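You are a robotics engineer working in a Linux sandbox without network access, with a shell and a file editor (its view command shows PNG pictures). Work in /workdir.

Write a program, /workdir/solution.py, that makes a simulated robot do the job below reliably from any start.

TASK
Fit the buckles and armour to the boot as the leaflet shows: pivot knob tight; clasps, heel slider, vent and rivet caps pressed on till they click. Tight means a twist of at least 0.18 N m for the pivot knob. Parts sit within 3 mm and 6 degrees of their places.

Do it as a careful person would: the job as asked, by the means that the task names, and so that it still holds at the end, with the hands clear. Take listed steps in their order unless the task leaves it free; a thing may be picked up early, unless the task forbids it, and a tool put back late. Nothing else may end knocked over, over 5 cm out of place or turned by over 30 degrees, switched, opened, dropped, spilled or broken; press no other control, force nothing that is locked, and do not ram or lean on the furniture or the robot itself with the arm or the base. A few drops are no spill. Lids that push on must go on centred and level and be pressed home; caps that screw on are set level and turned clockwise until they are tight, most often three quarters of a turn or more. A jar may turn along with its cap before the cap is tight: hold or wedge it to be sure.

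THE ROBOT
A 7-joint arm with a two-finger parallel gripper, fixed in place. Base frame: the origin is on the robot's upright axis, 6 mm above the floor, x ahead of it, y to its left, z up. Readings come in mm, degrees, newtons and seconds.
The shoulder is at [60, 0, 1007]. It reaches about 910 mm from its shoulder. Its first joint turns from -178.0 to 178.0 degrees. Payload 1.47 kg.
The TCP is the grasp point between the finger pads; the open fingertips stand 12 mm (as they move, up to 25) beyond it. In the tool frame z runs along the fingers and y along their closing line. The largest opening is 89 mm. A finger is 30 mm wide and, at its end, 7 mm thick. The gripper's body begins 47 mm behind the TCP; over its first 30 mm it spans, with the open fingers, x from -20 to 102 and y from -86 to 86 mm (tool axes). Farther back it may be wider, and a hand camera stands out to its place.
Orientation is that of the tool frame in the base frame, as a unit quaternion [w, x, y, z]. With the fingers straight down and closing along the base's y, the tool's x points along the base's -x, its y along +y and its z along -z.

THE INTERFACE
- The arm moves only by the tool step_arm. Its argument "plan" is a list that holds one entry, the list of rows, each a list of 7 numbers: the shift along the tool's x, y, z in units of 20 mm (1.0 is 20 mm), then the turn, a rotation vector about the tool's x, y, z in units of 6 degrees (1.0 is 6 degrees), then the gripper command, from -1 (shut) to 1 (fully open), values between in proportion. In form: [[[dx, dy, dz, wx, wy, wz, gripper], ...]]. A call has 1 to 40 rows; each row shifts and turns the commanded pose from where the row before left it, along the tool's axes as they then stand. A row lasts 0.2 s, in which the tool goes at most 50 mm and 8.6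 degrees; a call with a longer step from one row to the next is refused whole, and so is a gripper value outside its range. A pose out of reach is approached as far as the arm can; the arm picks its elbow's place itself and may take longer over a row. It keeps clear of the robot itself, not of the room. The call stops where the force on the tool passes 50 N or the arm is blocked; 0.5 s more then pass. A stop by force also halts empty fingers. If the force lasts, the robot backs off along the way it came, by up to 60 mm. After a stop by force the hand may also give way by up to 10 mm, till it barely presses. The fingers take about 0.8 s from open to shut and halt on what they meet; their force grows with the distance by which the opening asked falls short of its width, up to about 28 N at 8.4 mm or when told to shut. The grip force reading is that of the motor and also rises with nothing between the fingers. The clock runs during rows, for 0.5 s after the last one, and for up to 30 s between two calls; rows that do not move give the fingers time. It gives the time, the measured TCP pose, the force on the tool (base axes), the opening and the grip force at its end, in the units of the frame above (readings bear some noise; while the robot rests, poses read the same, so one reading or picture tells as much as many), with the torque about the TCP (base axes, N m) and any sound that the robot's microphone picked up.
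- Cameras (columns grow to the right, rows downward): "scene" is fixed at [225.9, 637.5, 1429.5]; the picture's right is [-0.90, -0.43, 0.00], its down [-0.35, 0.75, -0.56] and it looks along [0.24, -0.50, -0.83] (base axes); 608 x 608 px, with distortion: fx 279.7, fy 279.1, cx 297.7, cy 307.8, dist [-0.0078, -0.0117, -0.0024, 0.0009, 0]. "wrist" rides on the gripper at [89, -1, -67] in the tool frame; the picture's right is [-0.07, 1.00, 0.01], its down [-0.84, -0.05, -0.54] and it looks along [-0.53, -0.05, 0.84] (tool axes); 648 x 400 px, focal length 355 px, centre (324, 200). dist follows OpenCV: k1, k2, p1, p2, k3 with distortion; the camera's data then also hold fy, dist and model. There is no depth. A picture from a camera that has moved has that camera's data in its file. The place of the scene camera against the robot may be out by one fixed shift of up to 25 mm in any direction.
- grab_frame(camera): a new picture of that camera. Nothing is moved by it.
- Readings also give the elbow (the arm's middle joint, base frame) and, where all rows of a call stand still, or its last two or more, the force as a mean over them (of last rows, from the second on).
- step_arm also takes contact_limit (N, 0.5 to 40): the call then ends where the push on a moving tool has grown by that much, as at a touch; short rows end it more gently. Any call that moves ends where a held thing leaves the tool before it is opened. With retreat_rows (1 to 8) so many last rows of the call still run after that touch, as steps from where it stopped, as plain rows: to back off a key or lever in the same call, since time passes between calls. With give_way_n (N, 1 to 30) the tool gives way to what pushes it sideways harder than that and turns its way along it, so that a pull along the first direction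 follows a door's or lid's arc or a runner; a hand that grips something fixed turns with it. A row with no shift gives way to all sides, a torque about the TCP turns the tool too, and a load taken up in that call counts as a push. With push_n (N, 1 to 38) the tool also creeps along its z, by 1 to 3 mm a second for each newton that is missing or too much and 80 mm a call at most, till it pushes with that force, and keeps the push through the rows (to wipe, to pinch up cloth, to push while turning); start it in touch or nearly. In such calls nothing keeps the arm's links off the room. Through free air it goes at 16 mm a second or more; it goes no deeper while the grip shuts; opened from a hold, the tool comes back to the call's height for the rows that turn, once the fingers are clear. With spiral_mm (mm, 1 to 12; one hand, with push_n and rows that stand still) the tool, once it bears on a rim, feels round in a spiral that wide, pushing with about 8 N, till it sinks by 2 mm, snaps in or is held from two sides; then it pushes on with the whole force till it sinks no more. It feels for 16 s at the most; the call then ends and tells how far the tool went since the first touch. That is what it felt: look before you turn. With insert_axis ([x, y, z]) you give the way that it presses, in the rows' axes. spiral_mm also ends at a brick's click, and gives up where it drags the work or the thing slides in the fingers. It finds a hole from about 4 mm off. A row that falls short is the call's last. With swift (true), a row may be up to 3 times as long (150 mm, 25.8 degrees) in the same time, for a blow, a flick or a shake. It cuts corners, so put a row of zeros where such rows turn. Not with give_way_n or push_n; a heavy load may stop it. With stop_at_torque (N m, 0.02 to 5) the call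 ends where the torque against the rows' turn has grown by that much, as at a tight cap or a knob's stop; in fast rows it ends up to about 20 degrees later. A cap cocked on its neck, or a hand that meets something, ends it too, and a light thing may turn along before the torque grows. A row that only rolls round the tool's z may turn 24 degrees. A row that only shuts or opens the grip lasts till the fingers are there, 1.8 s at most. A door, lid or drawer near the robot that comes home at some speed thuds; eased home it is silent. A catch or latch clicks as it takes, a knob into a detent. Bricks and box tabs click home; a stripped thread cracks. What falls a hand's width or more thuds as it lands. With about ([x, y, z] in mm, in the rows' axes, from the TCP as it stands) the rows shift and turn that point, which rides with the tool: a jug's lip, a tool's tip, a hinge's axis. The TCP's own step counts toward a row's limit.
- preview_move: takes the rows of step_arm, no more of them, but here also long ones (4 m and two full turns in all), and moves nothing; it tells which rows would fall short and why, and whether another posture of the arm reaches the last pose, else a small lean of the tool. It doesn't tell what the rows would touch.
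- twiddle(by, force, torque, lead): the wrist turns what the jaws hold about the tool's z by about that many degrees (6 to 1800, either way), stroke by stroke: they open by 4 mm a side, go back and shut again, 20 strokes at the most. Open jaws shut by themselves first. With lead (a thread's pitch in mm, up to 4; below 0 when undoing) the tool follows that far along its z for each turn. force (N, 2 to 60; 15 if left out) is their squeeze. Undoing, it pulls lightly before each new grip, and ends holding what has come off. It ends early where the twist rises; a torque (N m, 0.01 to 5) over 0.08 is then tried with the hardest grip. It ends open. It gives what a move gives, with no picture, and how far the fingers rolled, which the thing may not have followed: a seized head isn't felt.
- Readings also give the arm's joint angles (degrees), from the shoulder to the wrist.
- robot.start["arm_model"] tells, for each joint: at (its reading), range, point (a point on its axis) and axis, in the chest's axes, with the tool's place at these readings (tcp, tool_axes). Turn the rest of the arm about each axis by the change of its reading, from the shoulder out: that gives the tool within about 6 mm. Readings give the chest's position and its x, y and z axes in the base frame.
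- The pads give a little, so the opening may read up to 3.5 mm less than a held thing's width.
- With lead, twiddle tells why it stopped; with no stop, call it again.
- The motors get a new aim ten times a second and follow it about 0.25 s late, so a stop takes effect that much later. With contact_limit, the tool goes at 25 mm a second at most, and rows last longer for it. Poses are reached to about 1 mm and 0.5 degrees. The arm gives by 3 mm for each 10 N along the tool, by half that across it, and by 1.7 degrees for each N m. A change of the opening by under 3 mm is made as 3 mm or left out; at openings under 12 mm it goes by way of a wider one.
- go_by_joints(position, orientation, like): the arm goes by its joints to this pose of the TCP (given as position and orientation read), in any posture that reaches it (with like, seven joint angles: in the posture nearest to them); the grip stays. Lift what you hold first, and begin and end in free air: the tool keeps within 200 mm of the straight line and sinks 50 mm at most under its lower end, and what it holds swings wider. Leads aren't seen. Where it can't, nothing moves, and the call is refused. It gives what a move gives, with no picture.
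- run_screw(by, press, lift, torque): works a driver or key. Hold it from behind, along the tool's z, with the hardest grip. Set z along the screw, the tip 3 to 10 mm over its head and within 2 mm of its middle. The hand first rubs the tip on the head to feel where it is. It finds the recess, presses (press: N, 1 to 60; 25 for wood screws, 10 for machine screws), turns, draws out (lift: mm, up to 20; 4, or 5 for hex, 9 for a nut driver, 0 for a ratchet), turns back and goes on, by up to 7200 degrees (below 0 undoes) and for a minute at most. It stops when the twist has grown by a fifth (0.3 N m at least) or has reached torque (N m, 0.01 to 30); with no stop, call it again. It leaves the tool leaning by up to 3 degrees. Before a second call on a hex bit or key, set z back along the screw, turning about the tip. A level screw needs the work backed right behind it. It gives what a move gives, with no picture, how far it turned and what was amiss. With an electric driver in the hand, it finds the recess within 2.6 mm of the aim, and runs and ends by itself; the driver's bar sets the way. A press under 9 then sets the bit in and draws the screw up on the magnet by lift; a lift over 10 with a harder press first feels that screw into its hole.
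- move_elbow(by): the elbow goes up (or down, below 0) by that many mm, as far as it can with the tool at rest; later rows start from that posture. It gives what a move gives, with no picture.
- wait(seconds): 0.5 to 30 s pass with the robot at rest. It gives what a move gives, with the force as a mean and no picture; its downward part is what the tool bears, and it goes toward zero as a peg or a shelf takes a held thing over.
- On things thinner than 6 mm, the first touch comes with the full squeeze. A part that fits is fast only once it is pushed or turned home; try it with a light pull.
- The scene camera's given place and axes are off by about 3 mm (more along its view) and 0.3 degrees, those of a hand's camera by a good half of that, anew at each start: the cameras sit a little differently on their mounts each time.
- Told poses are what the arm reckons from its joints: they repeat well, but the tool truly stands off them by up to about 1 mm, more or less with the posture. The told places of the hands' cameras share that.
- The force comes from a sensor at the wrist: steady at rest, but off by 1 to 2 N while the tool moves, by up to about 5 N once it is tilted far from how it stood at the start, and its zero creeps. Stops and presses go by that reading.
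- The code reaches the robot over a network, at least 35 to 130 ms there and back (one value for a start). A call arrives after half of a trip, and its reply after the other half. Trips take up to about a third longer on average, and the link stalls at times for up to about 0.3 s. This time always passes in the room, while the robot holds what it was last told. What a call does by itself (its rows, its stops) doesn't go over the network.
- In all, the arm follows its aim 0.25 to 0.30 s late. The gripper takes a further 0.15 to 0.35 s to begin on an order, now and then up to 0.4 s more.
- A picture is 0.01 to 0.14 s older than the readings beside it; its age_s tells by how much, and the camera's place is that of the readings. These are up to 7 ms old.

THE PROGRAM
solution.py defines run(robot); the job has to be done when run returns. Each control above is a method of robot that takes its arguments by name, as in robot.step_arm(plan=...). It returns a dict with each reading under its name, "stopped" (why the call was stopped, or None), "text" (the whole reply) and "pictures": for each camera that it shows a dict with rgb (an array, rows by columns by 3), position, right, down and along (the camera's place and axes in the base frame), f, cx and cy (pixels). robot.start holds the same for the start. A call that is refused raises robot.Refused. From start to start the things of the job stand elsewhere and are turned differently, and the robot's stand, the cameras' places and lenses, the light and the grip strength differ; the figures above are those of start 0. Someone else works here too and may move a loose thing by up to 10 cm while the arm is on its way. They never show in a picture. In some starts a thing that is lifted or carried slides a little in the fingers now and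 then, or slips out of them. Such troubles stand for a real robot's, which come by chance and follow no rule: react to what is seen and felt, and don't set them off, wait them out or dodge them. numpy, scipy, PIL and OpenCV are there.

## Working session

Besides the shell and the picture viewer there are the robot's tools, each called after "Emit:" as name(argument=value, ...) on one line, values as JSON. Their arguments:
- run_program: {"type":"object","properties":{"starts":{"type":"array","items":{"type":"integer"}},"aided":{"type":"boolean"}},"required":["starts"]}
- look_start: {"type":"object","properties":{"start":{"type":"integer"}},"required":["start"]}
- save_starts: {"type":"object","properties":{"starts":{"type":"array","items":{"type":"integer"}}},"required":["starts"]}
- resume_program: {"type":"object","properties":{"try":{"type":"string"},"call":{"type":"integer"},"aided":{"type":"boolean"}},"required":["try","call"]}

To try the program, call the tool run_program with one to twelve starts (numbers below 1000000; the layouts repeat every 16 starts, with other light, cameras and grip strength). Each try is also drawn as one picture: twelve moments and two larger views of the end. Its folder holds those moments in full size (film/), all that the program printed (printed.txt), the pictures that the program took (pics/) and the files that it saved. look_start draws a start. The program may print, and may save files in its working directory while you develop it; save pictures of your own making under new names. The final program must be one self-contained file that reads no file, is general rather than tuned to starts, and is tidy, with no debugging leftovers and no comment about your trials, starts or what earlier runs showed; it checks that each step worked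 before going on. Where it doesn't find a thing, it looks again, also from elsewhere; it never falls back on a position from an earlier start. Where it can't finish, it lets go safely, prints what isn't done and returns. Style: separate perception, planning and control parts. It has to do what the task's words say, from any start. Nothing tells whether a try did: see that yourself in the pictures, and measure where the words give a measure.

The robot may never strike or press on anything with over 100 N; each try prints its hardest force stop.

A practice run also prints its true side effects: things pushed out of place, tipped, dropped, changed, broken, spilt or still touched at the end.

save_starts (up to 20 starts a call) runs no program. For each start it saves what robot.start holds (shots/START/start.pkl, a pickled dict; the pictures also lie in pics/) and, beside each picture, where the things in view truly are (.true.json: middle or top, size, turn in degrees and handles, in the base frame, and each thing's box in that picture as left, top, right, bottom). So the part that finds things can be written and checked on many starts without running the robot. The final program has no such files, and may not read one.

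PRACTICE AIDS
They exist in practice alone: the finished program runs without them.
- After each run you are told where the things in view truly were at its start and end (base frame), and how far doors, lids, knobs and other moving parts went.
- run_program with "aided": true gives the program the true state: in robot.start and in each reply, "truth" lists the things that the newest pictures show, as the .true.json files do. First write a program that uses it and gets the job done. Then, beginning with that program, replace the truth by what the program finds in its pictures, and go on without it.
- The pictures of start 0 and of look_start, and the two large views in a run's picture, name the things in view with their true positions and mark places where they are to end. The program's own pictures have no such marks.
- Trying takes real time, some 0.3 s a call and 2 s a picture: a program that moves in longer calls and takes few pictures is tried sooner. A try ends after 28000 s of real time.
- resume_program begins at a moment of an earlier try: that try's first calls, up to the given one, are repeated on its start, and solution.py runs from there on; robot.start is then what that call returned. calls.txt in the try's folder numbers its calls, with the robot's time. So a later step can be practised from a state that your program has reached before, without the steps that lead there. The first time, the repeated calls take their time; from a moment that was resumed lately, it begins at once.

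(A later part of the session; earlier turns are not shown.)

```bash
cd /workdir && cat src/a_head.py src/b_shapes.py src/c1_view.py
```

```text
"""Fits the buckles and the armour to the motorcycle boot, in the leaflet's order.

Lengths are in mm, angles in degrees and forces in newtons. The file has five parts:
geometry, the shapes of the kit and the hand, perception, planning and control.
"""
from dataclasses import dataclass, field, replace
from functools import cached_property
from itertools import combinations, product

import cv2
import numpy as np
from scipy.optimize import least_squares
from scipy.spatial import cKDTree
from scipy.spatial.transform import Rotation

# ======================================================================================
# Geometry
# ======================================================================================

UP = np.array([0.0, 0.0, 1.0])
FLAT = np.array([1.0, 1.0, 0.0])


def norm(v):
    return np.linalg.norm(v, axis=-1)


def unit(v):
    return v / np.maximum(norm(v), 1e-9)[..., None]


def wrap(angle, period=360.0):
    return (angle + period / 2) % period - period / 2


def heading(angle):
    return np.array([np.cos(np.radians(angle)), np.sin(np.radians(angle)), 0.0])


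def bearing(v):
    return float(np.degrees(np.arctan2(v[1], v[0])))


def turn(x=0.0, y=0.0, z=0.0):
    """The matrix of a rotation vector."""
    return Rotation.from_rotvec([x, y, z], degrees=True).as_matrix()


def turn_vector(matrix):
    return Rotation.from_matrix(matrix).as_rotvec(degrees=True)


def at_height(xy, z):
    xy = np.asarray(xy, float)[..., :2]
    return np.concatenate([xy, np.full(xy.shape[:-1] + (1,), float(z))], -1)


def grid(*axes):
    """All combinations of the given values, one a row."""
    return np.stack(np.meshgrid(*axes, indexing="ij"), -1).reshape(-1, len(axes)).astype(float)


def span(reach, step):
    """Steps to both sides of zero."""
    count = int(reach / step + 1e-6)
    return np.arange(-count, count + 1) * float(step)


class Pose:
    """A frame: its origin p and the matrix R, whose columns are its axes."""

    def __init__(self, p=(0.0, 0.0, 0.0), R=None):
        self.p = np.array(p, float)
        self.R = np.eye(3) if R is None else np.array(R, float)

    def __call__(self, points):
        return np.asarray(points, float) @ self.R.T + self.p

    def __matmul__(self, other):
        return Pose(self(other.p), self.R @ other.R)

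    def inverse(self):
        return Pose(-self.p @ self.R, self.R.T)

    def shifted(self, by):
        return Pose(self.p + by, self.R)

    def lifted(self, by):
        return self.shifted(by * UP)

    def at_height(self, z):
        return Pose(at_height(self.p, z), self.R)

    def towards(self, other, share):
        move = self.inverse() @ other
        return self @ Pose(share * move.p, turn(*(share * turn_vector(move.R))))

    def angle_to(self, other):
        return float(norm(turn_vector(self.R.T @ other.R)))

    @property
    def yaw(self):
        return bearing(self.R[:, 0])

    @property
    def tilt(self):
        return float(np.degrees(np.arccos(np.clip(self.R[2, 2], -1, 1))))

    @property
    def upper_side(self):
        """Of its own six axis directions, the one that points most nearly up."""
        axis = abs(self.R[2]).argmax()
        return np.eye(3)[axis] * np.sign(self.R[2, axis])


def level(point, yaw=0.0):
    return Pose(point, turn(z=yaw))


def small_move(six):
    return Pose(six[:3], turn(*six[3:]))


def hand_axes(yaw, tilt=0.0):
    """Fingers down, the camera's side towards yaw, the fingers swung that way by tilt."""
    return turn(z=yaw) @ np.diag([1.0, -1.0, -1.0]) @ turn(y=tilt)


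# ======================================================================================
# Shapes: the kit at its drawing size, and the hand
# ======================================================================================

# The boot's frame lies on the table under the pivot stud, x towards the sole, y to the heel.
SEAT = 122.0
BUCKLE_ROWS = (-218.0, -165.0, -112.0)
PINS = np.array([[x, y, 132.4] for x in BUCKLE_ROWS for y in (42, 14)] + [
    [-40, 0, 138.6], [0, 0, 146.4], [66, 42, 128.6], [66, 18, 128.6],
    [60, -55, 127.5], [60, -73, 127.5], [67, -122, 139.2], [67, -162, 139.2]])
KNOB_LEAD, KNOB_THREAD = 1.0, 6.0
PIN_RADIUS, PIN_FLAT, PIN_BEVEL = 3.0, 2.1, 1.2
BOOT_OUTLINE = [(-265, -66), (-110, -54), (-30, -61), (3, -84), (25, -128), (40, -180), (55, -207),
                (103, -219), (110, -205), (109, -12), (122, -11), (122, 76), (88, 77), (84, 70),
                (40, 67), (0, 58), (-45, 58), (-165, 78), (-250, 84)]
BOOT_CROWN = [(-263, -46), (-110, -38), (-30, -40), (12, -64), (38, -108), (52, -165), (62, -185),
              (100, -190), (109, -185), (109, -12), (122, -11), (122, 62), (88, 62), (84, 52),
              (40, 48), (0, 40), (-45, 40), (-165, 64), (-251, 68)]
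TOE_PROP = [(18, -165), (95, -165), (95, -105), (18, -105)]
HOLDER_POST = [(-322, -15), (-262, -15), (-256, 26), (-322, 26)]
HOLDER_FOOT = [(-328, -43), (-272, -43), (-272, 52), (-328, 52)]
BOOT_FLANK = np.mean([BOOT_OUTLINE, BOOT_CROWN], axis=0)
FIXTURE = ((BOOT_CROWN, 19, 20), (BOOT_FLANK, 20, 38), (BOOT_OUTLINE, 37, 88), (BOOT_FLANK, 88, 106),
           (BOOT_CROWN, 106, 119), (HOLDER_POST, 0, 86), (HOLDER_FOOT, 0, 12), (TOE_PROP, 0, 14))


def disc(radius, x=0.0, corners=24):
    return np.array([[x, 0.0] + radius * heading(360.0 * k / corners)[:2] for k in range(corners)])


def oblong(length, width, cut=0.0, x=0.0, y=0.0):
    """A rectangle's outline, anticlockwise, with its corners cut off."""
    a, b = length / 2, width / 2
    half = [(a, b - cut), (a - cut, b), (cut - a, b), (-a, b - cut)] if cut else [(a, b), (-a, b)]
    return np.vstack([half, np.negative(half)]) + [x, y]


def prism(outline, height):
    return [at_height(outline, 0.0), at_height(outline, height)]


def bevelled(length, width, cut, shoulder, height, bevel):
    top = oblong(length - 2 * bevel, width - 2 * bevel, cut - 0.5 * bevel)
    return prism(oblong(length, width, cut), shoulder) + [at_height(top, height)]


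def turned(*profile):
    return [at_height(disc(radius), z) for radius, z in profile]


def holes(xs, top=None, radius=3.2):
    """Holes in the underside, which may go through to a top face."""
    rims = [disc(radius, x, 12) for x in xs]
    return [at_height(rim[::-1], 0) for rim in rims] + [at_height(rim, top) for rim in rims if top]


def slots(count, pitch, length, width, z):
    return [at_height(oblong(width, length, x=(k - (count - 1) / 2) * pitch), z) for k in range(count)]


@dataclass(eq=False)
class Shape:
    """A convex solid lofted through rings, lying on z = 0, with dark marks on top and below."""

    rings: list
    marks: list = field(default_factory=list)
    period: float = 180.0    # the turn after which it looks the same; zero if it is round
    shiny: bool = False      # only the face that is turned up stands out

    @cached_property
    def corners(self):
        return np.vstack(self.rings)

    @cached_property
    def size(self):
        return np.ptp(self.corners, axis=0)

    @cached_property
    def centre(self):
        return self.corners.min(0) + self.size / 2

    @cached_property
    def plain(self):
        return replace(self, marks=[])

    @cached_property
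    def edges(self):
        """Points on the edges, their directions, both faces' normals, and flags: sharp, mark."""
        rings = np.array(self.rings)
        ahead = np.roll(rings, -1, axis=1)
        sides = unit(np.cross(ahead[:-1] - rings[:-1], rings[1:] - rings[:-1]))
        lid = np.broadcast_to(unit(rings[-1].mean(0) - rings[0].mean(0)), rings[:1].shape)
        faces = np.concatenate([-lid, sides, lid])
        lines = []
        for i, k in np.ndindex(rings.shape[:2]):
            sharp = faces[i, k] @ faces[i + 1, k] < 0.8
            lines.append((rings[i, k], ahead[i, k], faces[i, k], faces[i + 1, k], sharp, False))
            if i:
                lines.append((rings[i - 1, k], rings[i, k], faces[i, k - 1], faces[i, k], False, False))
        for mark in self.marks:
            facing = UP if mark[0, 2] else -UP
            lines += [(a, b, facing, facing, True, True) for a, b in zip(mark, np.roll(mark, -1, axis=0))
                      if len(mark) > 4 or norm(b - a) > 3]
        rows = []
        for a, b, *rest in lines:
            count = max(1, round(norm(b - a) / 2.0))
            rows += [(a + (b - a) * (k + 0.5) / count, unit(b - a), *rest) for k in range(count)]
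        return [np.array(column) for column in zip(*rows)]

    def from_above(self, up):
        """Which edge points make its outline, and which its marks, with that side up."""
        _, _, face_a, face_b, _, mark = self.edges
        return (face_a @ up > 0.1) != (face_b @ up > 0.1), mark & (face_a @ up > 0.1)


def mirrored(half):
    return np.array(half + [(x, -y) for x, y in half[::-1] if y])


@dataclass(eq=False)
class Kind:
    """A sort of part: how it looks, where it is gripped and how it is fastened."""

    name: str
    shape: Shape
    colour: str
    fastening: str = "laid"    # laid, pressed or screwed
    grip_x: float = 0.0        # where along the part the fingers take it
    grip_z: float = 1.2        # how far over its underside the fingertips end
    levels: tuple = (0.0,)     # the heights over the table at which it is kept
    soft: bool = False         # it buckles in a hard grip
    reversible: bool = False   # both faces are alike

    @property
    def attitudes(self):
        """The ways in which it can lie."""
        on_side = [turn(x=90), turn(x=-90)][:int(self.shape.period // 180)]
        on_end = [turn(y=90)] if self.shape.size[0] < 60 else []
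        return [turn()] + ([] if self.reversible else [turn(x=180)]) + on_side + on_end


RIB_PITCH = 4.03
STRAP_OUTLINE = mirrored([(49, 5.2), (44.5, 9), (-37.3, 9), (-48, 5)])
GUARD_OUTLINE = mirrored([(27.2, 0), (22, 16), (8.3, 25.7), (-8.3, 25.7), (-52.2, 10.9), (-57, 0)])
CLASP_RINGS = [at_height(oblong(50 - 2 * inset, 16.8 - 2 * inset, 2.3 - inset / 3), z)
               for inset, z in ((0.9, 0), (0, 0.2), (0, 13.3), (2.5, 16))]
GUARD_STRIPES = [level([-29.1, 13.6 * side, 9.2], 18.2 * side)(at_height(oblong(36, 2), 0)) for side in (1, -1)]

STRAP = Kind("ratchet strap", Shape(prism(STRAP_OUTLINE, 5), holes([38], 5), 360), "grey",
             grip_x=16.0, grip_z=0.8, levels=(12.2, 0.0))
FRAME = Kind("buckle frame", Shape(prism(oblong(57.8, 24.9), 11), holes([-14, 14], 5, 3.0)), "red")
CLASP = Kind("buckle clasp", Shape(CLASP_RINGS, slots(7, 5, 10, 2, 16.3), shiny=True), "grey",
             "pressed", grip_z=7.0)
PAD = Kind("ankle pad", Shape(prism(disc(23.8, corners=48), 7.7), holes([0], 7.4), 0), "yellow",
           grip_z=0.5, soft=True, reversible=True)
GUARD = Kind("ankle guard", Shape(prism(GUARD_OUTLINE, 9), holes([-40, 0], 9) + GUARD_STRIPES, 360), "white")
KNOB = Kind("pivot knob", Shape(turned((13.4, 0), (13.4, 11.5), (7.3, 14)),
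                                [at_height(disc(7.3)[::-1], 14)] + holes([0]), 0), "black", "screwed", grip_z=3.5)
VENT = Kind("air vent", Shape(bevelled(38, 26, 5, 9.2, 13, 3), slots(5, 5, 14, 2, 13.3) + holes([-9, 9])),
            "white", "pressed")
HEEL = Kind("heel slider", Shape(bevelled(46, 30, 5, 9, 14, 3.5), holes([-12, 12])), "red", "pressed")
TOE = Kind("toe slider", Shape(prism(oblong(72, 27, 7), 11), holes([-20, 20], 10.5)), "white",
           reversible=True)
CAP = Kind("rivet cap", Shape(turned((7.7, 0), (7.7, 9), (4.5, 11.3)), holes([0]), 0), "black", "pressed")
KINDS = (STRAP, FRAME, CLASP, PAD, GUARD, KNOB, VENT, HEEL, TOE, CAP)

# The leaflet's steps: each part with its place on the boot.
STEPS = (
    *[(STRAP, level([x, -24, SEAT], 90)) for x in BUCKLE_ROWS],
    *[(FRAME, level([x, 28, SEAT + 5], 90)) for x in BUCKLE_ROWS],
    *[(CLASP, level([x, 28, SEAT + 10], 90)) for x in BUCKLE_ROWS],
    (PAD, level([0, 0, SEAT])),
    (GUARD, level([0, 0, SEAT + 8])),
    (KNOB, level([0, 0, SEAT + 17])),
    (VENT, level([60, -64, SEAT], 90)),
    (HEEL, level([66, 30, SEAT], 90)),
    (TOE, level([67, -142, SEAT], 90)),
    *[(CAP, level([67, y, SEAT + 11])) for y in (-162, -122)],
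)

SHOULDER = np.array([60.0, 0.0, 1007.0])
WRIST_BEHIND, WRIST_ASIDE = 247.0, 76.0    # from the TCP to the middle of the wrist
WRIST_REACH = (225.0, 636.0)               # from the shoulder to the middle of the wrist
WRIST_RADIUS = 60.0
FULL_OPENING = 88.8
FINGER_HALF_WIDTH, FINGER_THICKNESS = 15.0, 7.0


def fingertip(opening):
    """How far the fingertips stand beyond the TCP; they swing on links of 55 mm."""
    return np.sqrt(55.0 ** 2 - (opening / 2 - 9.0) ** 2) - 30.0


def tip_corners(opening):
    half = opening / 2 + FINGER_THICKNESS
    return grid([-FINGER_HALF_WIDTH, FINGER_HALF_WIDTH], [-half, half], [fingertip(opening)])


def finger_outlines(opening):
    """Corners of the space that each finger hides from the wrist camera, in the tool frame."""
    half, tip = opening / 2, fingertip(opening)
    section = np.vstack([grid([-16, 16], [half - 0.5, half + 8], [tip + 0.5]),
                         grid([-16, 16], [half - 0.5, half + 16], [tip - 12, tip - 70])])
    return [section, section * [1, -1, 1]]


def hand_boxes(opening):
    """The hand as boxes in the tool frame, each given by two opposite corners."""
    half, tip = opening / 2, fingertip(opening)
    knuckle = 57.0 + 0.65 * half
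    finger = np.array([[[-15, half, tip - 20], [15, half + 9, tip]],
                       [[-17, half, tip - 65], [17, half + 15, tip - 20]]])
    body = [[[-18, -half - 32, -50], [18, half + 32, tip - 55]],
            [[-21, -knuckle, -105], [21, knuckle, -47]],
            [[-40, -57, -260], [40, 57, -78]],
            [[-66, -48, -135], [-30, 48, -80]],
            [[30, -10, -135], [75, 10, -85]],
            [[66, -26, -108], [114, 26, -58]]]
    return np.vstack([finger, finger * [1, -1, 1], body])


HAND_CORNERS = np.vstack([grid(*box.T) for box in hand_boxes(FULL_OPENING) if box[:, 2].max() < -46])


# ======================================================================================
# Perception: pictures
# ======================================================================================


def sample(image, pixels):
    """The image's values at any array of pixel places, zero outside it."""
    flat = np.clip(pixels.reshape(-1, 2), -100, 4000).astype(np.float32)
    count = len(flat)
    rows = np.pad(flat, ((0, 512 - count % 512), (0, 0))).reshape(-1, 512, 2)
    values = cv2.remap(image, rows, None, cv2.INTER_LINEAR)
    values = values.reshape((-1,) + image.shape[2:])[:count]
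    return values.reshape(pixels.shape[:-1] + image.shape[2:])


def blur(image, sigma):
    return cv2.GaussianBlur(image, (0, 0), sigma)


def slopes(image):
    return (cv2.Scharr(image, cv2.CV_32F, 1, 0, scale=1 / 32),
            cv2.Scharr(image, cv2.CV_32F, 0, 1, scale=1 / 32))


def peaks(score, apart, least, most):
    """Rows and columns of the highest local maxima."""
    top = cv2.dilate(score, np.ones((2 * apart + 1,) * 2, np.uint8))
    rows, columns = np.nonzero((score >= top) & (score > least))
    order = np.argsort(-score[rows, columns])[:most]
    return rows[order], columns[order]


def told_camera(picture):
    axes = np.column_stack([picture["right"], picture["down"], picture["along"]])
    return Pose(picture["position"], Rotation.from_matrix(axes).as_matrix())


class View:
    """A picture with its camera and, for the wrist camera, the hand's pose and opening."""

    def __init__(self, picture, tool=None, opening=None, correction=Pose()):
        self.picture = picture
        self.rgb = np.asarray(picture["rgb"], np.float32)
        self.focal = float(picture["f"])
        self.middle = np.array([picture["cx"], picture["cy"]], float)
        self.told = told_camera(picture)
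        self.camera = self.told @ correction
        self.tool, self.opening = tool, opening
        self._gradients = {}

    @cached_property
    def halved(self):
        """The view with pixels twice as large, for things close by."""
        rgb = cv2.resize(self.rgb, None, fx=0.5, fy=0.5, interpolation=cv2.INTER_AREA)
        cx, cy = (self.middle - 0.5) / 2
        picture = dict(self.picture, rgb=rgb, f=self.focal / 2, cx=cx, cy=cy)
        return View(picture, self.tool, self.opening, self.told.inverse() @ self.camera)

    def project(self, points):
        local = (points - self.camera.p) @ self.camera.R
        return self.middle + self.focal * local[..., :2] / np.maximum(local[..., 2:], 1.0)

    def rays(self, pixels):
        return at_height((pixels - self.middle) / self.focal, 1.0) @ self.camera.R.T

    def on_plane(self, pixels, z):
        rays = self.rays(pixels)
        return self.camera.p + rays * (z - self.camera.p[2]) / np.minimum(rays[..., 2:], -0.05)

    def pixel_size(self, point):
        return float((point - self.camera.p) @ self.camera.R[:, 2]) / self.focal

    @cached_property
    def tone(self):
        """Logarithmic colours, in which a contrast is the same in light and in shade."""
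        return np.log(self.rgb + 20.0)

    def gradient(self, sigma):
        """The colours' slopes against the brightness around."""
        if sigma not in self._gradients:
            around = blur(self.rgb, 3.0) + 20.0
            self._gradients[sigma] = [slope / around for slope in slopes(blur(self.rgb, sigma))]
        return self._gradients[sigma]

    @cached_property
    def clear(self):
        """One where the picture shows the room, zero at its rim and on the fingers."""
        mask = np.zeros(self.rgb.shape[:2], np.float32)
        mask[3:-3, 3:-3] = 1.0
        if self.tool is not None:
            for corners in finger_outlines(self.opening):
                hull = cv2.convexHull(self.project(self.tool(corners)).astype(np.float32))
                cv2.fillConvexPoly(mask, np.round(hull).astype(np.int32), 0.0)
        return mask

    def sees(self, points):
        return sample(self.clear, self.project(points)) > 0.99

    def plan(self, z, centre=None, reach=420.0, step=1.0):
        """The picture as seen from straight above on a level plane: places, tones, validity."""
        rows, columns = self.rgb.shape[:2]
        if centre is None:
            centre = self.on_plane(self.middle, z)
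        corners = self.on_plane(grid([0, columns], [0, rows]), z)
        low = np.maximum(corners.min(0), centre - reach)
        high = np.maximum(np.minimum(corners.max(0), centre + reach), low + 8 * step)
        xs, ys = (np.arange(low[i], high[i], step) for i in (0, 1))
        places = at_height(np.stack(np.meshgrid(xs, ys), -1), z)
        pixels = self.project(places)
        smooth = blur(self.tone, np.clip(0.4 * step / max(self.pixel_size(centre), 0.1), 0.3, 3))
        return places, sample(smooth, pixels), sample(self.clear, pixels) > 0.99
```

```bash
cd /workdir && cat src/c2_boot.py
```

```text
# ======================================================================================
# Perception: the boot
# ======================================================================================


def dark_places(scene):
    """Where the fixed camera shows something large and dark within reach, best first."""
    z = SHOULDER[2] - 190.0
    axis = span(1000, 10)
    places = at_height(np.stack(np.meshgrid(axis, axis), -1) + SHOULDER[:2], z)
    seen = scene.sees(places)
    bright = sample(scene.rgb, scene.project(places)).max(-1)
    if not seen.any():
        return []
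    dark = (seen & (bright < 0.5 * np.median(bright[seen]))).astype(np.float32)
    distance = norm((places - SHOULDER) * FLAT)
    score = (blur(dark, 6) - blur(dark, 18)) * ((distance > 400) & (distance < 780))
    return list(places[peaks(score, 20, 0.1, 4)])


def bright_dots(view, z):
    """Places on a level plane of small bright spots with dark surroundings."""
    places, tone, valid = view.plan(z)
    grey = tone.mean(-1)
    gx, gy = slopes(blur(grey, 2.0))
    (xx, xy), yy = slopes(gx), slopes(gy)[1]
    roundness = -(xx + yy) / 2 - np.hypot((xx - yy) / 2, xy)
    valid = cv2.erode(valid.astype(np.uint8), np.ones((9, 9), np.uint8)) > 0
    if not valid.any():
        return np.zeros((0, 3))
    around = cv2.morphologyEx(blur(grey, 1.0), cv2.MORPH_OPEN, np.ones((11, 11), np.uint8))
    dark = cv2.dilate(around, np.ones((9, 9), np.uint8)) < np.percentile(grey[valid], 85) - 0.2
    return places[peaks(roundness * (dark & valid), 5, 0.006, 60)]


def match_pins(view, z):
    """Recognises the boot by its pattern of pins; gives their pixels by pin number."""
    dots = bright_dots(view, z)
    if len(dots) < 7:
        return {}
    seen, model = dots[:, :2] @ [1, 1j], PINS[:, :2] @ [1, 1j]
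    tree = cKDTree(dots[:, :2])
    first, second = np.nonzero(~np.eye(len(seen), dtype=bool))
    best, best_score = {}, 5.5
    for i, j in combinations(range(len(model)), 2):
        if abs(model[j] - model[i]) < 100:
            continue
        factor = (seen[second] - seen[first]) / (model[j] - model[i])
        keep = (abs(factor) > 0.75) & (abs(factor) < 1.3)
        if not keep.any():
            continue
        placed = seen[first[keep], None] + factor[keep, None] * (model - model[i])
        miss, index = tree.query(np.stack([placed.real, placed.imag], -1))
        score = np.clip(1 - (miss / 6.0) ** 2, 0, None).sum(1)
        k = score.argmax()
        if score[k] > best_score:
            best_score = score[k]
            best = {int(n): view.project(dots[index[k, n]]) for n in np.nonzero(miss[k] < 6)[0]}
    return best


def measure_pin(view, top, scale, reach):
    """The pixel of a pin's top near where it is expected, or None.

    A head with free shades on its flat, its bevel and its shank is slid over the picture.
    """
    size = view.pixel_size(top)
    around = top + grid([-5, 5], [-5, 5], [0])
    if size <= 0 or not view.sees(around).all():
        return None
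    middle = view.project(top)
    pixels = middle + grid(*[span(6 * scale / size, 1)] * 2)
    flat, bevel = (view.on_plane(pixels, top[2] - d)[:, :2] - top[:2] for d in (0, PIN_BEVEL * scale))
    keep = norm(bevel) < PIN_RADIUS * scale + max(1.3, 2.5 * size)
    pixels, flat, bevel = pixels[keep], flat[keep], bevel[keep]
    run = bevel - flat
    depth = np.clip(-(bevel * run).sum(1) / np.maximum((run * run).sum(1), 1e-9), 0, 5)

    def within(offsets, radius):
        return 0.5 + 0.5 * np.tanh((radius * scale - norm(offsets)) / (0.8 * size))

    on_flat = within(flat, PIN_FLAT)
    on_head = np.maximum(on_flat, within(bevel, PIN_RADIUS))
    on_shank = np.maximum(within(bevel + depth[:, None] * run, PIN_RADIUS) - on_head, 0)
    angle = np.arctan2(flat[:, 1], flat[:, 0])
    waves = [np.ones(len(angle))] + [f(k * angle) for k in (1, 2) for f in (np.cos, np.sin)]
    shades = [waves[0], on_flat, on_shank + 1e-6] + [(on_head - on_flat) * w for w in waves]
    basis = np.linalg.qr(np.column_stack(shades))[0]
    grey = blur(view.tone.mean(-1), 0.5)
    shift = np.zeros(2)
    for limit, step in ((reach / size, 0.6), (0.6, 0.1)):
        shifts = shift + grid(*[span(limit, step)] * 2)
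        patches = sample(grey, pixels + shifts[:, None]).astype(float)
        patches -= patches.mean(1, keepdims=True)
        contrast = patches @ on_flat / on_flat.sum()
        explained = ((patches @ basis) ** 2).sum(1) / ((patches ** 2).sum(1) + 0.002 * len(pixels))
        explained *= contrast > 0.08
        shift = shifts[explained.argmax()]
    return middle + shift if explained.max() > 0.7 else None


@dataclass
class Boot:
    """The boot's frame and the size of the whole kit against its drawing."""

    pose: Pose
    scale: float

    def place(self, points):
        return self.pose(np.asarray(points, float) * self.scale)

    def local(self, points):
        return self.pose.inverse()(points) / self.scale

    @property
    def pins(self):
        return self.place(PINS)

    @property
    def table(self):
        return float(self.pose.p[2])

    def measure(self, view, reach, numbers=range(len(PINS))):
        found = {n: measure_pin(view, self.pins[n], self.scale, reach) for n in numbers}
        return {n: pixel for n, pixel in found.items() if pixel is not None}


def rough_boot(view, pins, z):
    """The boot from one picture, were its pins at the height z."""
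    numbers = list(pins)
    seen = view.on_plane(np.array(list(pins.values())), z)[:, :2] @ [1, 1j]
    model = np.column_stack([PINS[numbers, :2] @ [1, 1j], np.ones(len(numbers))])
    factor, origin = np.linalg.lstsq(model, seen, rcond=None)[0]
    foot = z - abs(factor) * PINS[numbers, 2].mean()
    return Boot(level([origin.real, origin.imag, foot], np.angle(factor, deg=True)), abs(factor))


def adjust_boot(boot, sightings):
    """Fits the boot and the wrist camera's mounting error to pins seen in several views."""
    def unpack(x):
        return Boot(boot.pose @ level(x[:3], x[3]), boot.scale + x[4] / 100), small_move(x[5:11])

    def misses(x):
        guess, correction = unpack(x)
        found = []
        for (view, pins), sway in zip(sightings, x[11:].reshape(-1, 3)):
            view.camera = (view.told @ correction).shifted(sway)
            found.append(view.project(guess.pins[list(pins)]) - list(pins.values()))
        return np.vstack(found)

    sightings = [(view, pins) for view, pins in sightings if pins]
    spread = np.r_[[200.0] * 5, [1.7] * 3, [0.2] * 3, [0.2] * 3 * len(sightings)]
    fit = least_squares(lambda x: np.r_[misses(x).ravel() / 0.3, x / spread],
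                        np.zeros(len(spread)), loss="soft_l1", f_scale=2.0)
    error = float(np.median(norm(misses(fit.x))))
    boot, correction = unpack(fit.x)
    for view, _ in sightings:
        view.camera = view.told @ correction
    return boot, correction, error
```

```bash
cd /workdir && cat src/c3_parts.py
```

```text
# ======================================================================================
# Perception: the loose parts
# ======================================================================================

BOOT_SHADE = 0.6    # by this much the boot's tone is darker than the table's


def visible_edges(shape, scale, pose, view):
    """The edge points that the view can show, in the part's frame, with directions and flags."""
    points, directions, face_a, face_b, sharp, mark = shape.edges
    points = points * scale
    to_eye = unit(pose.inverse()(view.camera.p) - points)
    a, b = (face_a * to_eye).sum(1), (face_b * to_eye).sum(1)
    up = pose.upper_side
    if shape.shiny:
        keep = np.maximum(face_a @ up, face_b @ up) > 0.99
    else:
        flank = np.maximum(a, b) * abs(shape.size @ up) / view.pixel_size(pose.p)
        keep = ((a > 0) != (b > 0)) | ((a > 0) & sharp)
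        keep &= (points @ up > (points @ up).min() + 0.01) | (flank > 3.0)
    keep = np.where(mark, a > 0.4, keep) & view.sees(pose(points))
    return points[keep], directions[keep], mark[keep]


def edge_normals(view, pose, points, directions):
    pixels = view.project(pose(points))
    along = unit(view.project(pose(points + 0.1 * directions)) - pixels)
    return pixels, np.column_stack([-along[:, 1], along[:, 0]])


def edge_strength(view, pixels, normals, mark, sigma):
    """The contrast across edges; a mark's brightness counts only where it is the darker side."""
    gx, gy = view.gradient(sigma)
    slope = sample(gx, pixels) * normals[..., :1] + sample(gy, pixels) * normals[..., 1:]
    grey = slope.mean(-1)
    colour = 1.4 * norm(slope - grey[..., None])
    return np.hypot(np.where(mark, np.maximum(grey, 0), grey), colour)


def search_pose(views, shape, scale, pose, shifts, spins):
    """The best of all given shifts of a part and turns about its middle, both in its own axes."""
    edges = [[a[::2] for a in visible_edges(shape, scale, pose, view)] for view in views]
    moves, middle = shifts @ pose.R.T, shape.centre * scale
    best, best_score = pose, 0.0
    for spin in spins:
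        tried, score = pose @ Pose(middle, turn(*spin)) @ Pose(-middle), np.zeros(len(moves))
        for view, (points, directions, mark) in zip(views, edges):
            normals = edge_normals(view, tried, points, directions)[1]
            strength = edge_strength(view, view.project(tried(points) + moves[:, None]), normals, mark, 1.3)
            score += (strength / (strength + 0.06)).sum(1)
        if score.max() > best_score:
            best, best_score = tried.shifted(moves[score.argmax()]), score.max()
    return best


def match_edges(view, shape, scale, pose, reach):
    """For each visible edge point: the picture's edge next to it, its normal and a weight."""
    points, directions, mark = visible_edges(shape, scale, pose, view)
    pixels, normals = edge_normals(view, pose, points, directions)
    steps = span(reach, 0.25)
    profile = edge_strength(view, pixels + steps[:, None, None] * normals, normals, mark, 0.8)
    profile = np.pad(profile, ((0, 0), (0, 1)))
    profile = cv2.GaussianBlur(profile, (1, 13), 0, sigmaY=2.0)[:, :-1]
    best = (profile * np.exp(-(steps[:, None] / reach) ** 2)).argmax(0)
    column = np.arange(len(points))
    for _ in range(4):
        best = np.clip(best, 1, len(steps) - 2)
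        best += np.argmax([profile[best + k, column] for k in (-1, 0, 1)], axis=0) - 1
    inside = (best > 0) & (best < len(steps) - 1)
    before, top, after = (profile[np.clip(best, 1, len(steps) - 2) + k, column] for k in (-1, 0, 1))
    between = np.clip((after - before) / np.maximum(4 * top - 2 * (before + after), 1e-9), -1, 1)
    found = pixels + (steps[best] + 0.25 * between)[:, None] * normals
    return points, found, normals, inside * top ** 2 / (top ** 2 + 0.035 ** 2), mark


def fit_pose(views, shape, scale, pose, free, reaches=(3.0, 2.0, 1.5)):
    """Refines the listed freedoms of a pose; gives it with the share of edges that agree."""
    def misses(x):
        move = np.zeros(6)
        move[free] = x
        moved = pose @ small_move(move)
        return moved, np.concatenate([((view.project(moved(points)) - found) * normals).sum(1)
                                      for view, (points, found, normals, _, _) in zip(views, matches)])

    for reach in reaches:
        matches = [match_edges(view, shape, scale, pose, reach) for view in views]
        weight = np.concatenate([match[3] for match in matches])
        if len(weight) < 8:
            return pose, 0.0
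        x = np.zeros(len(free))
        miss = misses(x)[1]
        jacobian = np.column_stack([(misses(0.1 * e)[1] - miss) / 0.1 for e in np.eye(len(free))])
        for soft in (reach, reach / 2, reach / 4, reach / 4):
            trust = weight / (1 + ((miss + jacobian @ x) / soft) ** 2)
            normal = jacobian.T @ (jacobian * trust[:, None]) + 0.01 * np.eye(len(free))
            x = -np.linalg.solve(normal, jacobian.T @ (trust * miss))
        pose, miss = misses(x)
    agreement = weight * np.exp(-(miss / 1.2) ** 2)
    mark = np.concatenate([match[4] for match in matches])
    shares = [agreement[group].mean() for group in (mark, ~mark) if group.sum() > 3]
    return pose, float(np.prod(shares) ** (1 / len(shares)))


@dataclass(eq=False)
class Part:
    """A part where it was last seen."""

    kind: Kind
    pose: Pose
    scale: float
    score: float = 1.0
    astray: bool = False    # it doesn't lie upright where such parts are kept

    @property
    def centre(self):
        return self.pose(self.kind.shape.centre * self.scale)

    @property
    def corners(self):
        return self.pose(self.kind.shape.corners * self.scale)

    @property
    def points(self):
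        return self.pose(self.kind.shape.edges[0] * self.scale)

    @cached_property
    def box(self):
        """A level frame under the part, x along its length, and its size in that frame."""
        shape = self.kind.shape
        upright = abs(self.pose.upper_side).argmax()
        axes = [axis for axis in range(3) if axis != upright] + [upright]
        size = shape.size[axes] * self.scale
        length = self.pose.R[:, axes[0]] if shape.period or upright == 2 else np.cross(self.pose.R[:, 2], UP)
        return level(self.centre - size[2] / 2 * UP, bearing(length)), size

    @property
    def on_pins(self):
        """The part as it looks when pins fill its holes."""
        return replace(self, kind=replace(self.kind, shape=self.kind.shape.plain))

    def moved(self, by):
        return replace(self, pose=by @ self.pose)

    def covers(self, point):
        frame, size = self.box
        return bool((abs((point - self.centre) @ frame.R) < size / 2 + 2)[:2].all())

    def overlaps(self, other):
        return self.covers(other.centre) or other.covers(self.centre)


def has_colour(colour, tone, ground):
    """Whether tones are of a named colour, given the brightness of what lies around."""
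    red, yellow = tone[..., 0] - tone[..., 1], tone[..., 1] - tone[..., 2]
    light = tone.mean(-1) - ground
    plain = (abs(red) < 0.22) & (abs(yellow) < 0.28)
    return {"red": red > 0.4,
            "yellow": (red < 0.45) & (yellow > 0.45),
            "black": plain & (light < -0.33),
            "grey": plain & (light > -0.55),
            "white": plain & (light > -0.2)}[colour]


def looks_right(view, part, on_boot=False, spill=0.12):
    """Whether the part has its colour and, if that stands out, it ends at the outline."""
    shape = part.kind.shape
    ring = shape.edges[0][shape.from_above(part.pose.upper_side)[0]] * part.scale
    outward = ring - ring.mean(0)
    body = np.vstack([ring - share * outward for share in (0.15, 0.25, 0.4)])
    tone = np.median(sample(view.tone, view.project(part.pose(body))), axis=0)
    around = sample(view.tone, view.project(part.pose(ring + 12 * unit(outward)))).mean(-1)
    colour, ground = part.kind.colour, np.percentile(around, 65) + on_boot * BOOT_SHADE
    if not has_colour(colour, tone, ground):
        return False
    if colour in ("grey", "white") or on_boot:
        return True
    outside = np.ones(view.clear.shape, np.uint8)
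    cv2.fillConvexPoly(outside, cv2.convexHull(np.round(view.project(part.corners)).astype(np.int32)), 0)
    margin = 1.5 + 1.5 / view.pixel_size(part.centre)
    rim = (abs(cv2.distanceTransform(outside, cv2.DIST_L2, 3) - margin) < 0.7) & (view.clear > 0)
    if colour == "black":
        ground = tone.mean() + 0.55
    return bool(rim.any() and has_colour(colour, view.tone[rim], ground).mean() < spill)


def refit(view, part, reach=3.0, spin=6.0):
    """The part as the view shows it on the same level, close to where it is thought to be."""
    shape = part.kind.shape
    step = float(np.clip(1.5 * view.pixel_size(part.centre), 0.7, 1.5))
    *free, upright = np.argsort(abs(part.pose.upper_side))
    turns = bool(shape.period or upright != 2)
    shifts = grid(span(reach, step), span(reach, step)) @ np.eye(3)[free]
    spins = span(spin * turns, 2)[:, None] * np.eye(3)[upright]
    pose = search_pose([view], shape, part.scale, part.pose, shifts, spins)
    pose, score = fit_pose([view], shape, part.scale, pose, free + [3 + upright] * turns)
    return replace(part, pose=pose, score=score)


def refit_held(view, held):
    """A part that is squared up between the fingers, as far down them as the view shows it."""
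    view, shape = view.halved, held.kind.shape
    slides = (span(3.6, 0.6)[:, None] - 1.8) * UP
    pose = search_pose([view], shape, held.scale, view.tool @ held.pose, slides, [(0, 0, 0)])
    pose, score = fit_pose([view], shape, held.scale, pose, [2])
    return replace(held, pose=view.tool.inverse() @ pose, score=score)


def hides(view, part, point, margin=0.0):
    """Whether a point shows within a part's outline, or nearer to it than the margin."""
    outline = cv2.convexHull(view.project(part.corners).astype(np.float32))
    return cv2.pointPolygonTest(outline, tuple(view.project(point)), True) > -margin / view.pixel_size(point)


class Overhead:
    """A view of things on one level, redrawn as if from straight above."""

    STEP = 1.5

    def __init__(self, view, boot, centre, reach, on_boot=False):
        self.view, self.scale, self.on_boot = view, boot.scale, on_boot
        self.floor = boot.table + on_boot * SEAT * boot.scale
        self.places, self.tone, self.valid = view.plan(self.floor + 12, centre, reach, self.STEP)
        gx, gy = slopes(blur(self.tone, 0.6))
        doubled = ((gx + 1j * gy) ** 2).mean(-1)
        doubled *= cv2.erode(self.valid.astype(np.uint8), np.ones((5, 5), np.uint8)) / (abs(doubled) + 0.04 ** 2)
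        self.edge_directions = [blur(image.astype(np.float32), 0.6) for image in (doubled.real, doubled.imag)]
        self.ground = cv2.medianBlur((self.tone.mean(-1) * 40).astype(np.uint8), 41) / 40.0 + on_boot * BOOT_SHADE

    def outline_scores(self, points, along, period):
        """How well an outline fits at each cell, and at which turn it fits best."""
        points, along = (a[:, :2] @ [1, 1j] for a in (points / self.STEP, along))
        half = int(abs(points).max()) + 1
        yaws = np.arange(0, period or 1, min(15.0, 180.0 / half))
        scores = []
        for spin in np.exp(1j * np.radians(yaws)):
            kernel = np.zeros((2 * half + 1,) * 2, complex)
            cells = np.round(points * spin) + half * (1 + 1j)
            np.add.at(kernel, (cells.imag.astype(int), cells.real.astype(int)), -(along * spin) ** 2)
            scores.append(sum(cv2.filter2D(image, -1, weights.astype(np.float32) / (abs(along) ** 2).sum())
                              for image, weights in zip(self.edge_directions, (kernel.real, kernel.imag))))
        return np.max(scores, axis=0), yaws[np.argmax(scores, axis=0)]

    def guesses(self, kind, attitude, levels, most):
        """Parts that may lie here in that attitude, on one of the levels over the floor."""
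        shape, scale = kind.shape, self.scale
        tinted = (has_colour(kind.colour, self.tone, self.ground) & self.valid).astype(np.float32)
        tinted = blur(tinted, 0.3 * abs(attitude @ shape.size)[:2].min() / self.STEP) > 0.25
        if not tinted.any():
            return
        points, along = (a @ attitude.T for a in shape.edges[:2])
        outline, marks = shape.from_above(attitude[2])
        period = shape.period if abs(attitude[2, 2]) > 0.5 else 360
        score, yaw = self.outline_scores(points[outline | marks] * scale, along[outline | marks], period)
        bottom, rim = points[:, 2].min() * scale, points[outline, 2].mean() * scale
        for cell in zip(*peaks(score * tinted, 2, 0.25, most)):
            for flip, floor in product((0, 180) if period == 360 else (0,), self.floor + np.array(levels) * scale):
                spot = self.view.on_plane(self.view.project(self.places[cell]), floor + rim - bottom)
                middle = level(spot - rim * UP, yaw[cell])(attitude @ shape.centre * scale)
                pose = Pose(middle, turn(z=yaw[cell] + flip) @ attitude) @ Pose(-shape.centre * scale)
                yield Part(kind, pose, scale)


def find_parts(view, kinds, boot, centre, reach):
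    """All parts of the given kinds that the view shows lying upright where they are kept."""
    overhead, found = Overhead(view, boot, centre, reach), []
    for kind in kinds:
        for guess in overhead.guesses(kind, turn(), kind.levels, 14):
            part = refit(view, guess, reach=4.5)
            if part.score > 0.35 and view.sees(part.corners).mean() > 0.8 and looks_right(view, part):
                found.append(part)
    return best_apart(found)


def refit_freely(views, part, depth=18.0):
    """The part at any height and lean that the views agree on; the first shows it about as given."""
    shape, pose = part.kind.shape, part.pose
    ray = unit(part.centre - views[0].camera.p)
    for shifts, spins in ((span(depth, 2)[:, None] * ray, grid(span(24, 12), span(24, 12), [0])),
                          (grid(*[span(4, 2)] * 3), np.vstack([[0, 0, 0], np.diag([8, 8, 4]), -np.diag([8, 8, 4])]))):
        pose = search_pose(views, shape, part.scale, pose, shifts @ pose.R, spins @ pose.R)
    free = [0, 1, 2, 3, 4, 5] if shape.period else [0, 1, 2, 3, 4]
    pose, score = fit_pose(views, shape, part.scale, pose, free)
    return replace(part, pose=pose, score=score, astray=True)


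def is_ribbed(views, strap):
    """Whether a strap shows the fine ribs of its upper side."""
    xs = np.arange(-36, 19, 0.25)
    face = strap.pose(grid(xs, span(4, 1), [2.5 + 2.5 * strap.pose.upper_side[2]]) * strap.scale)
    pitches = RIB_PITCH / np.array([1.0, 0.65, 0.75, 0.82, 1.18, 1.3])
    profiles = np.array([sample(view.tone, view.project(face)).reshape(len(xs), -1).mean(1) for view in views])
    profiles = (profiles - profiles.mean(1, keepdims=True)) * np.hanning(len(xs)) / len(xs)
    ripples = abs(profiles @ np.exp(2j * np.pi * xs[:, None] / pitches))
    return bool((ripples[:, 0] > 2.5 * ripples[:, 1:].mean(1) + 0.0006).any())


def evidence(views, part):
    """How much speaks for a part's pose; a blank face says less than a marked one."""
    up = part.pose.upper_side
    if part.kind is STRAP and up[2] and is_ribbed(views, part) != (up[2] > 0):
        return part.score / 2
    return part.score if part.kind.shape.from_above(up)[1].any() else np.sqrt(0.3 * part.score)


def find_strays(views, kind, bench, centre, reach):
    """Every way in which the views may show a part of this kind on the table or the boot."""
    for first, on_boot in product(views, (False, True)):
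        overhead = Overhead(first, bench.boot, centre, reach + 0.7 * kind.shape.size[0], on_boot)
        for attitude in kind.attitudes:
            for guess in overhead.guesses(kind, attitude, [0.0], 2 + int(reach / 40)):
                showing = [view for view in sorted(views, key=lambda view: view is not first)
                           if view.sees(guess.centre) and not bench.hides(view.camera.p, guess.centre)]
                if first in showing and len(showing) > 1 and looks_right(first, guess, on_boot, 0.5):
                    part = refit_freely(showing, guess)
                    part.score = evidence(showing, part)
                    if part.score > 0.35 and looks_right(first, part, on_boot):
                        yield part


def best_apart(parts):
    """Of parts that claim the same place, the one that explains the most."""
    kept = []
    for part in sorted(parts, key=lambda p: -p.score * p.kind.shape.size[0] ** 0.2):
        if not any(part.overlaps(other) for other in kept):
            kept.append(part)
    return kept


def stereo_points(views):
    """Points in the room, from features that two of the views share."""
    sift, matcher = cv2.SIFT_create(contrastThreshold=0.02), cv2.BFMatcher()
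    features = [(view, *sift.detectAndCompute(view.rgb.mean(-1).astype(np.uint8), view.clear.astype(np.uint8)))
                for view in views]
    points = [np.zeros((0, 3))]
    for (a, keys_a, looks_a), (b, keys_b, looks_b) in combinations(features, 2):
        base = b.camera.p - a.camera.p
        if min(len(keys_a), len(keys_b)) < 10 or norm(base) < 60:
            continue
        pairs = [m for m, n in matcher.knnMatch(looks_a, looks_b, k=2) if m.distance < 0.8 * n.distance]
        if not pairs:
            continue
        ray_a = unit(a.rays(np.array([keys_a[m.queryIdx].pt for m in pairs])))
        ray_b = unit(b.rays(np.array([keys_b[m.trainIdx].pt for m in pairs])))
        across = np.cross(ray_a, ray_b)
        depth = (np.cross(base, ray_b) * across).sum(1) / np.maximum(norm(across) ** 2, 1e-9)
        meet = (abs(unit(across) @ base) < 2.5) & (depth > 80)
        points.append((a.camera.p + depth[:, None] * ray_a)[meet])
    return np.vstack(points)


def find_leaflet(views, boot):
    """Points that cover the leaflet's leaning face, or None if the views don't show it."""
    points = stereo_points(views)
    local = boot.local(points)
    off_boot = np.array([cv2.pointPolygonTest(np.float32(BOOT_OUTLINE), (x, y), True) < -15
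                         for x, y, _ in local], bool)
    points = points[off_boot & (local[:, 2] > 20) & (local[:, 2] < 300) & (norm(local) < 750)]
    if len(points) < 40:
        return None
    trios = points[np.random.default_rng(0).integers(len(points), size=(3, 600))]
    normals = unit(np.cross(trios[1] - trios[0], trios[2] - trios[0]))
    near = abs(points @ normals.T - (trios[0] * normals).sum(1)) < 3.0
    near &= (abs(normals[:, 2]) < 0.8) & (norm(normals) > 0.5)
    points = points[near[:, near.sum(0).argmax()]]
    if len(points) < 40:
        return None
    middle = points.mean(0)
    normal = np.linalg.svd(points - middle, full_matrices=False)[2][2]
    across = unit(np.cross(normal, UP))
    rise = np.cross(across, normal)
    side = (points - middle) @ across
    heights = np.arange(0, 275 * boot.scale, 7) + boot.table - middle[2]
    return middle + grid(np.arange(side.min() - 40, side.max() + 40, 8), heights) @ [across, rise / rise[2]]
```

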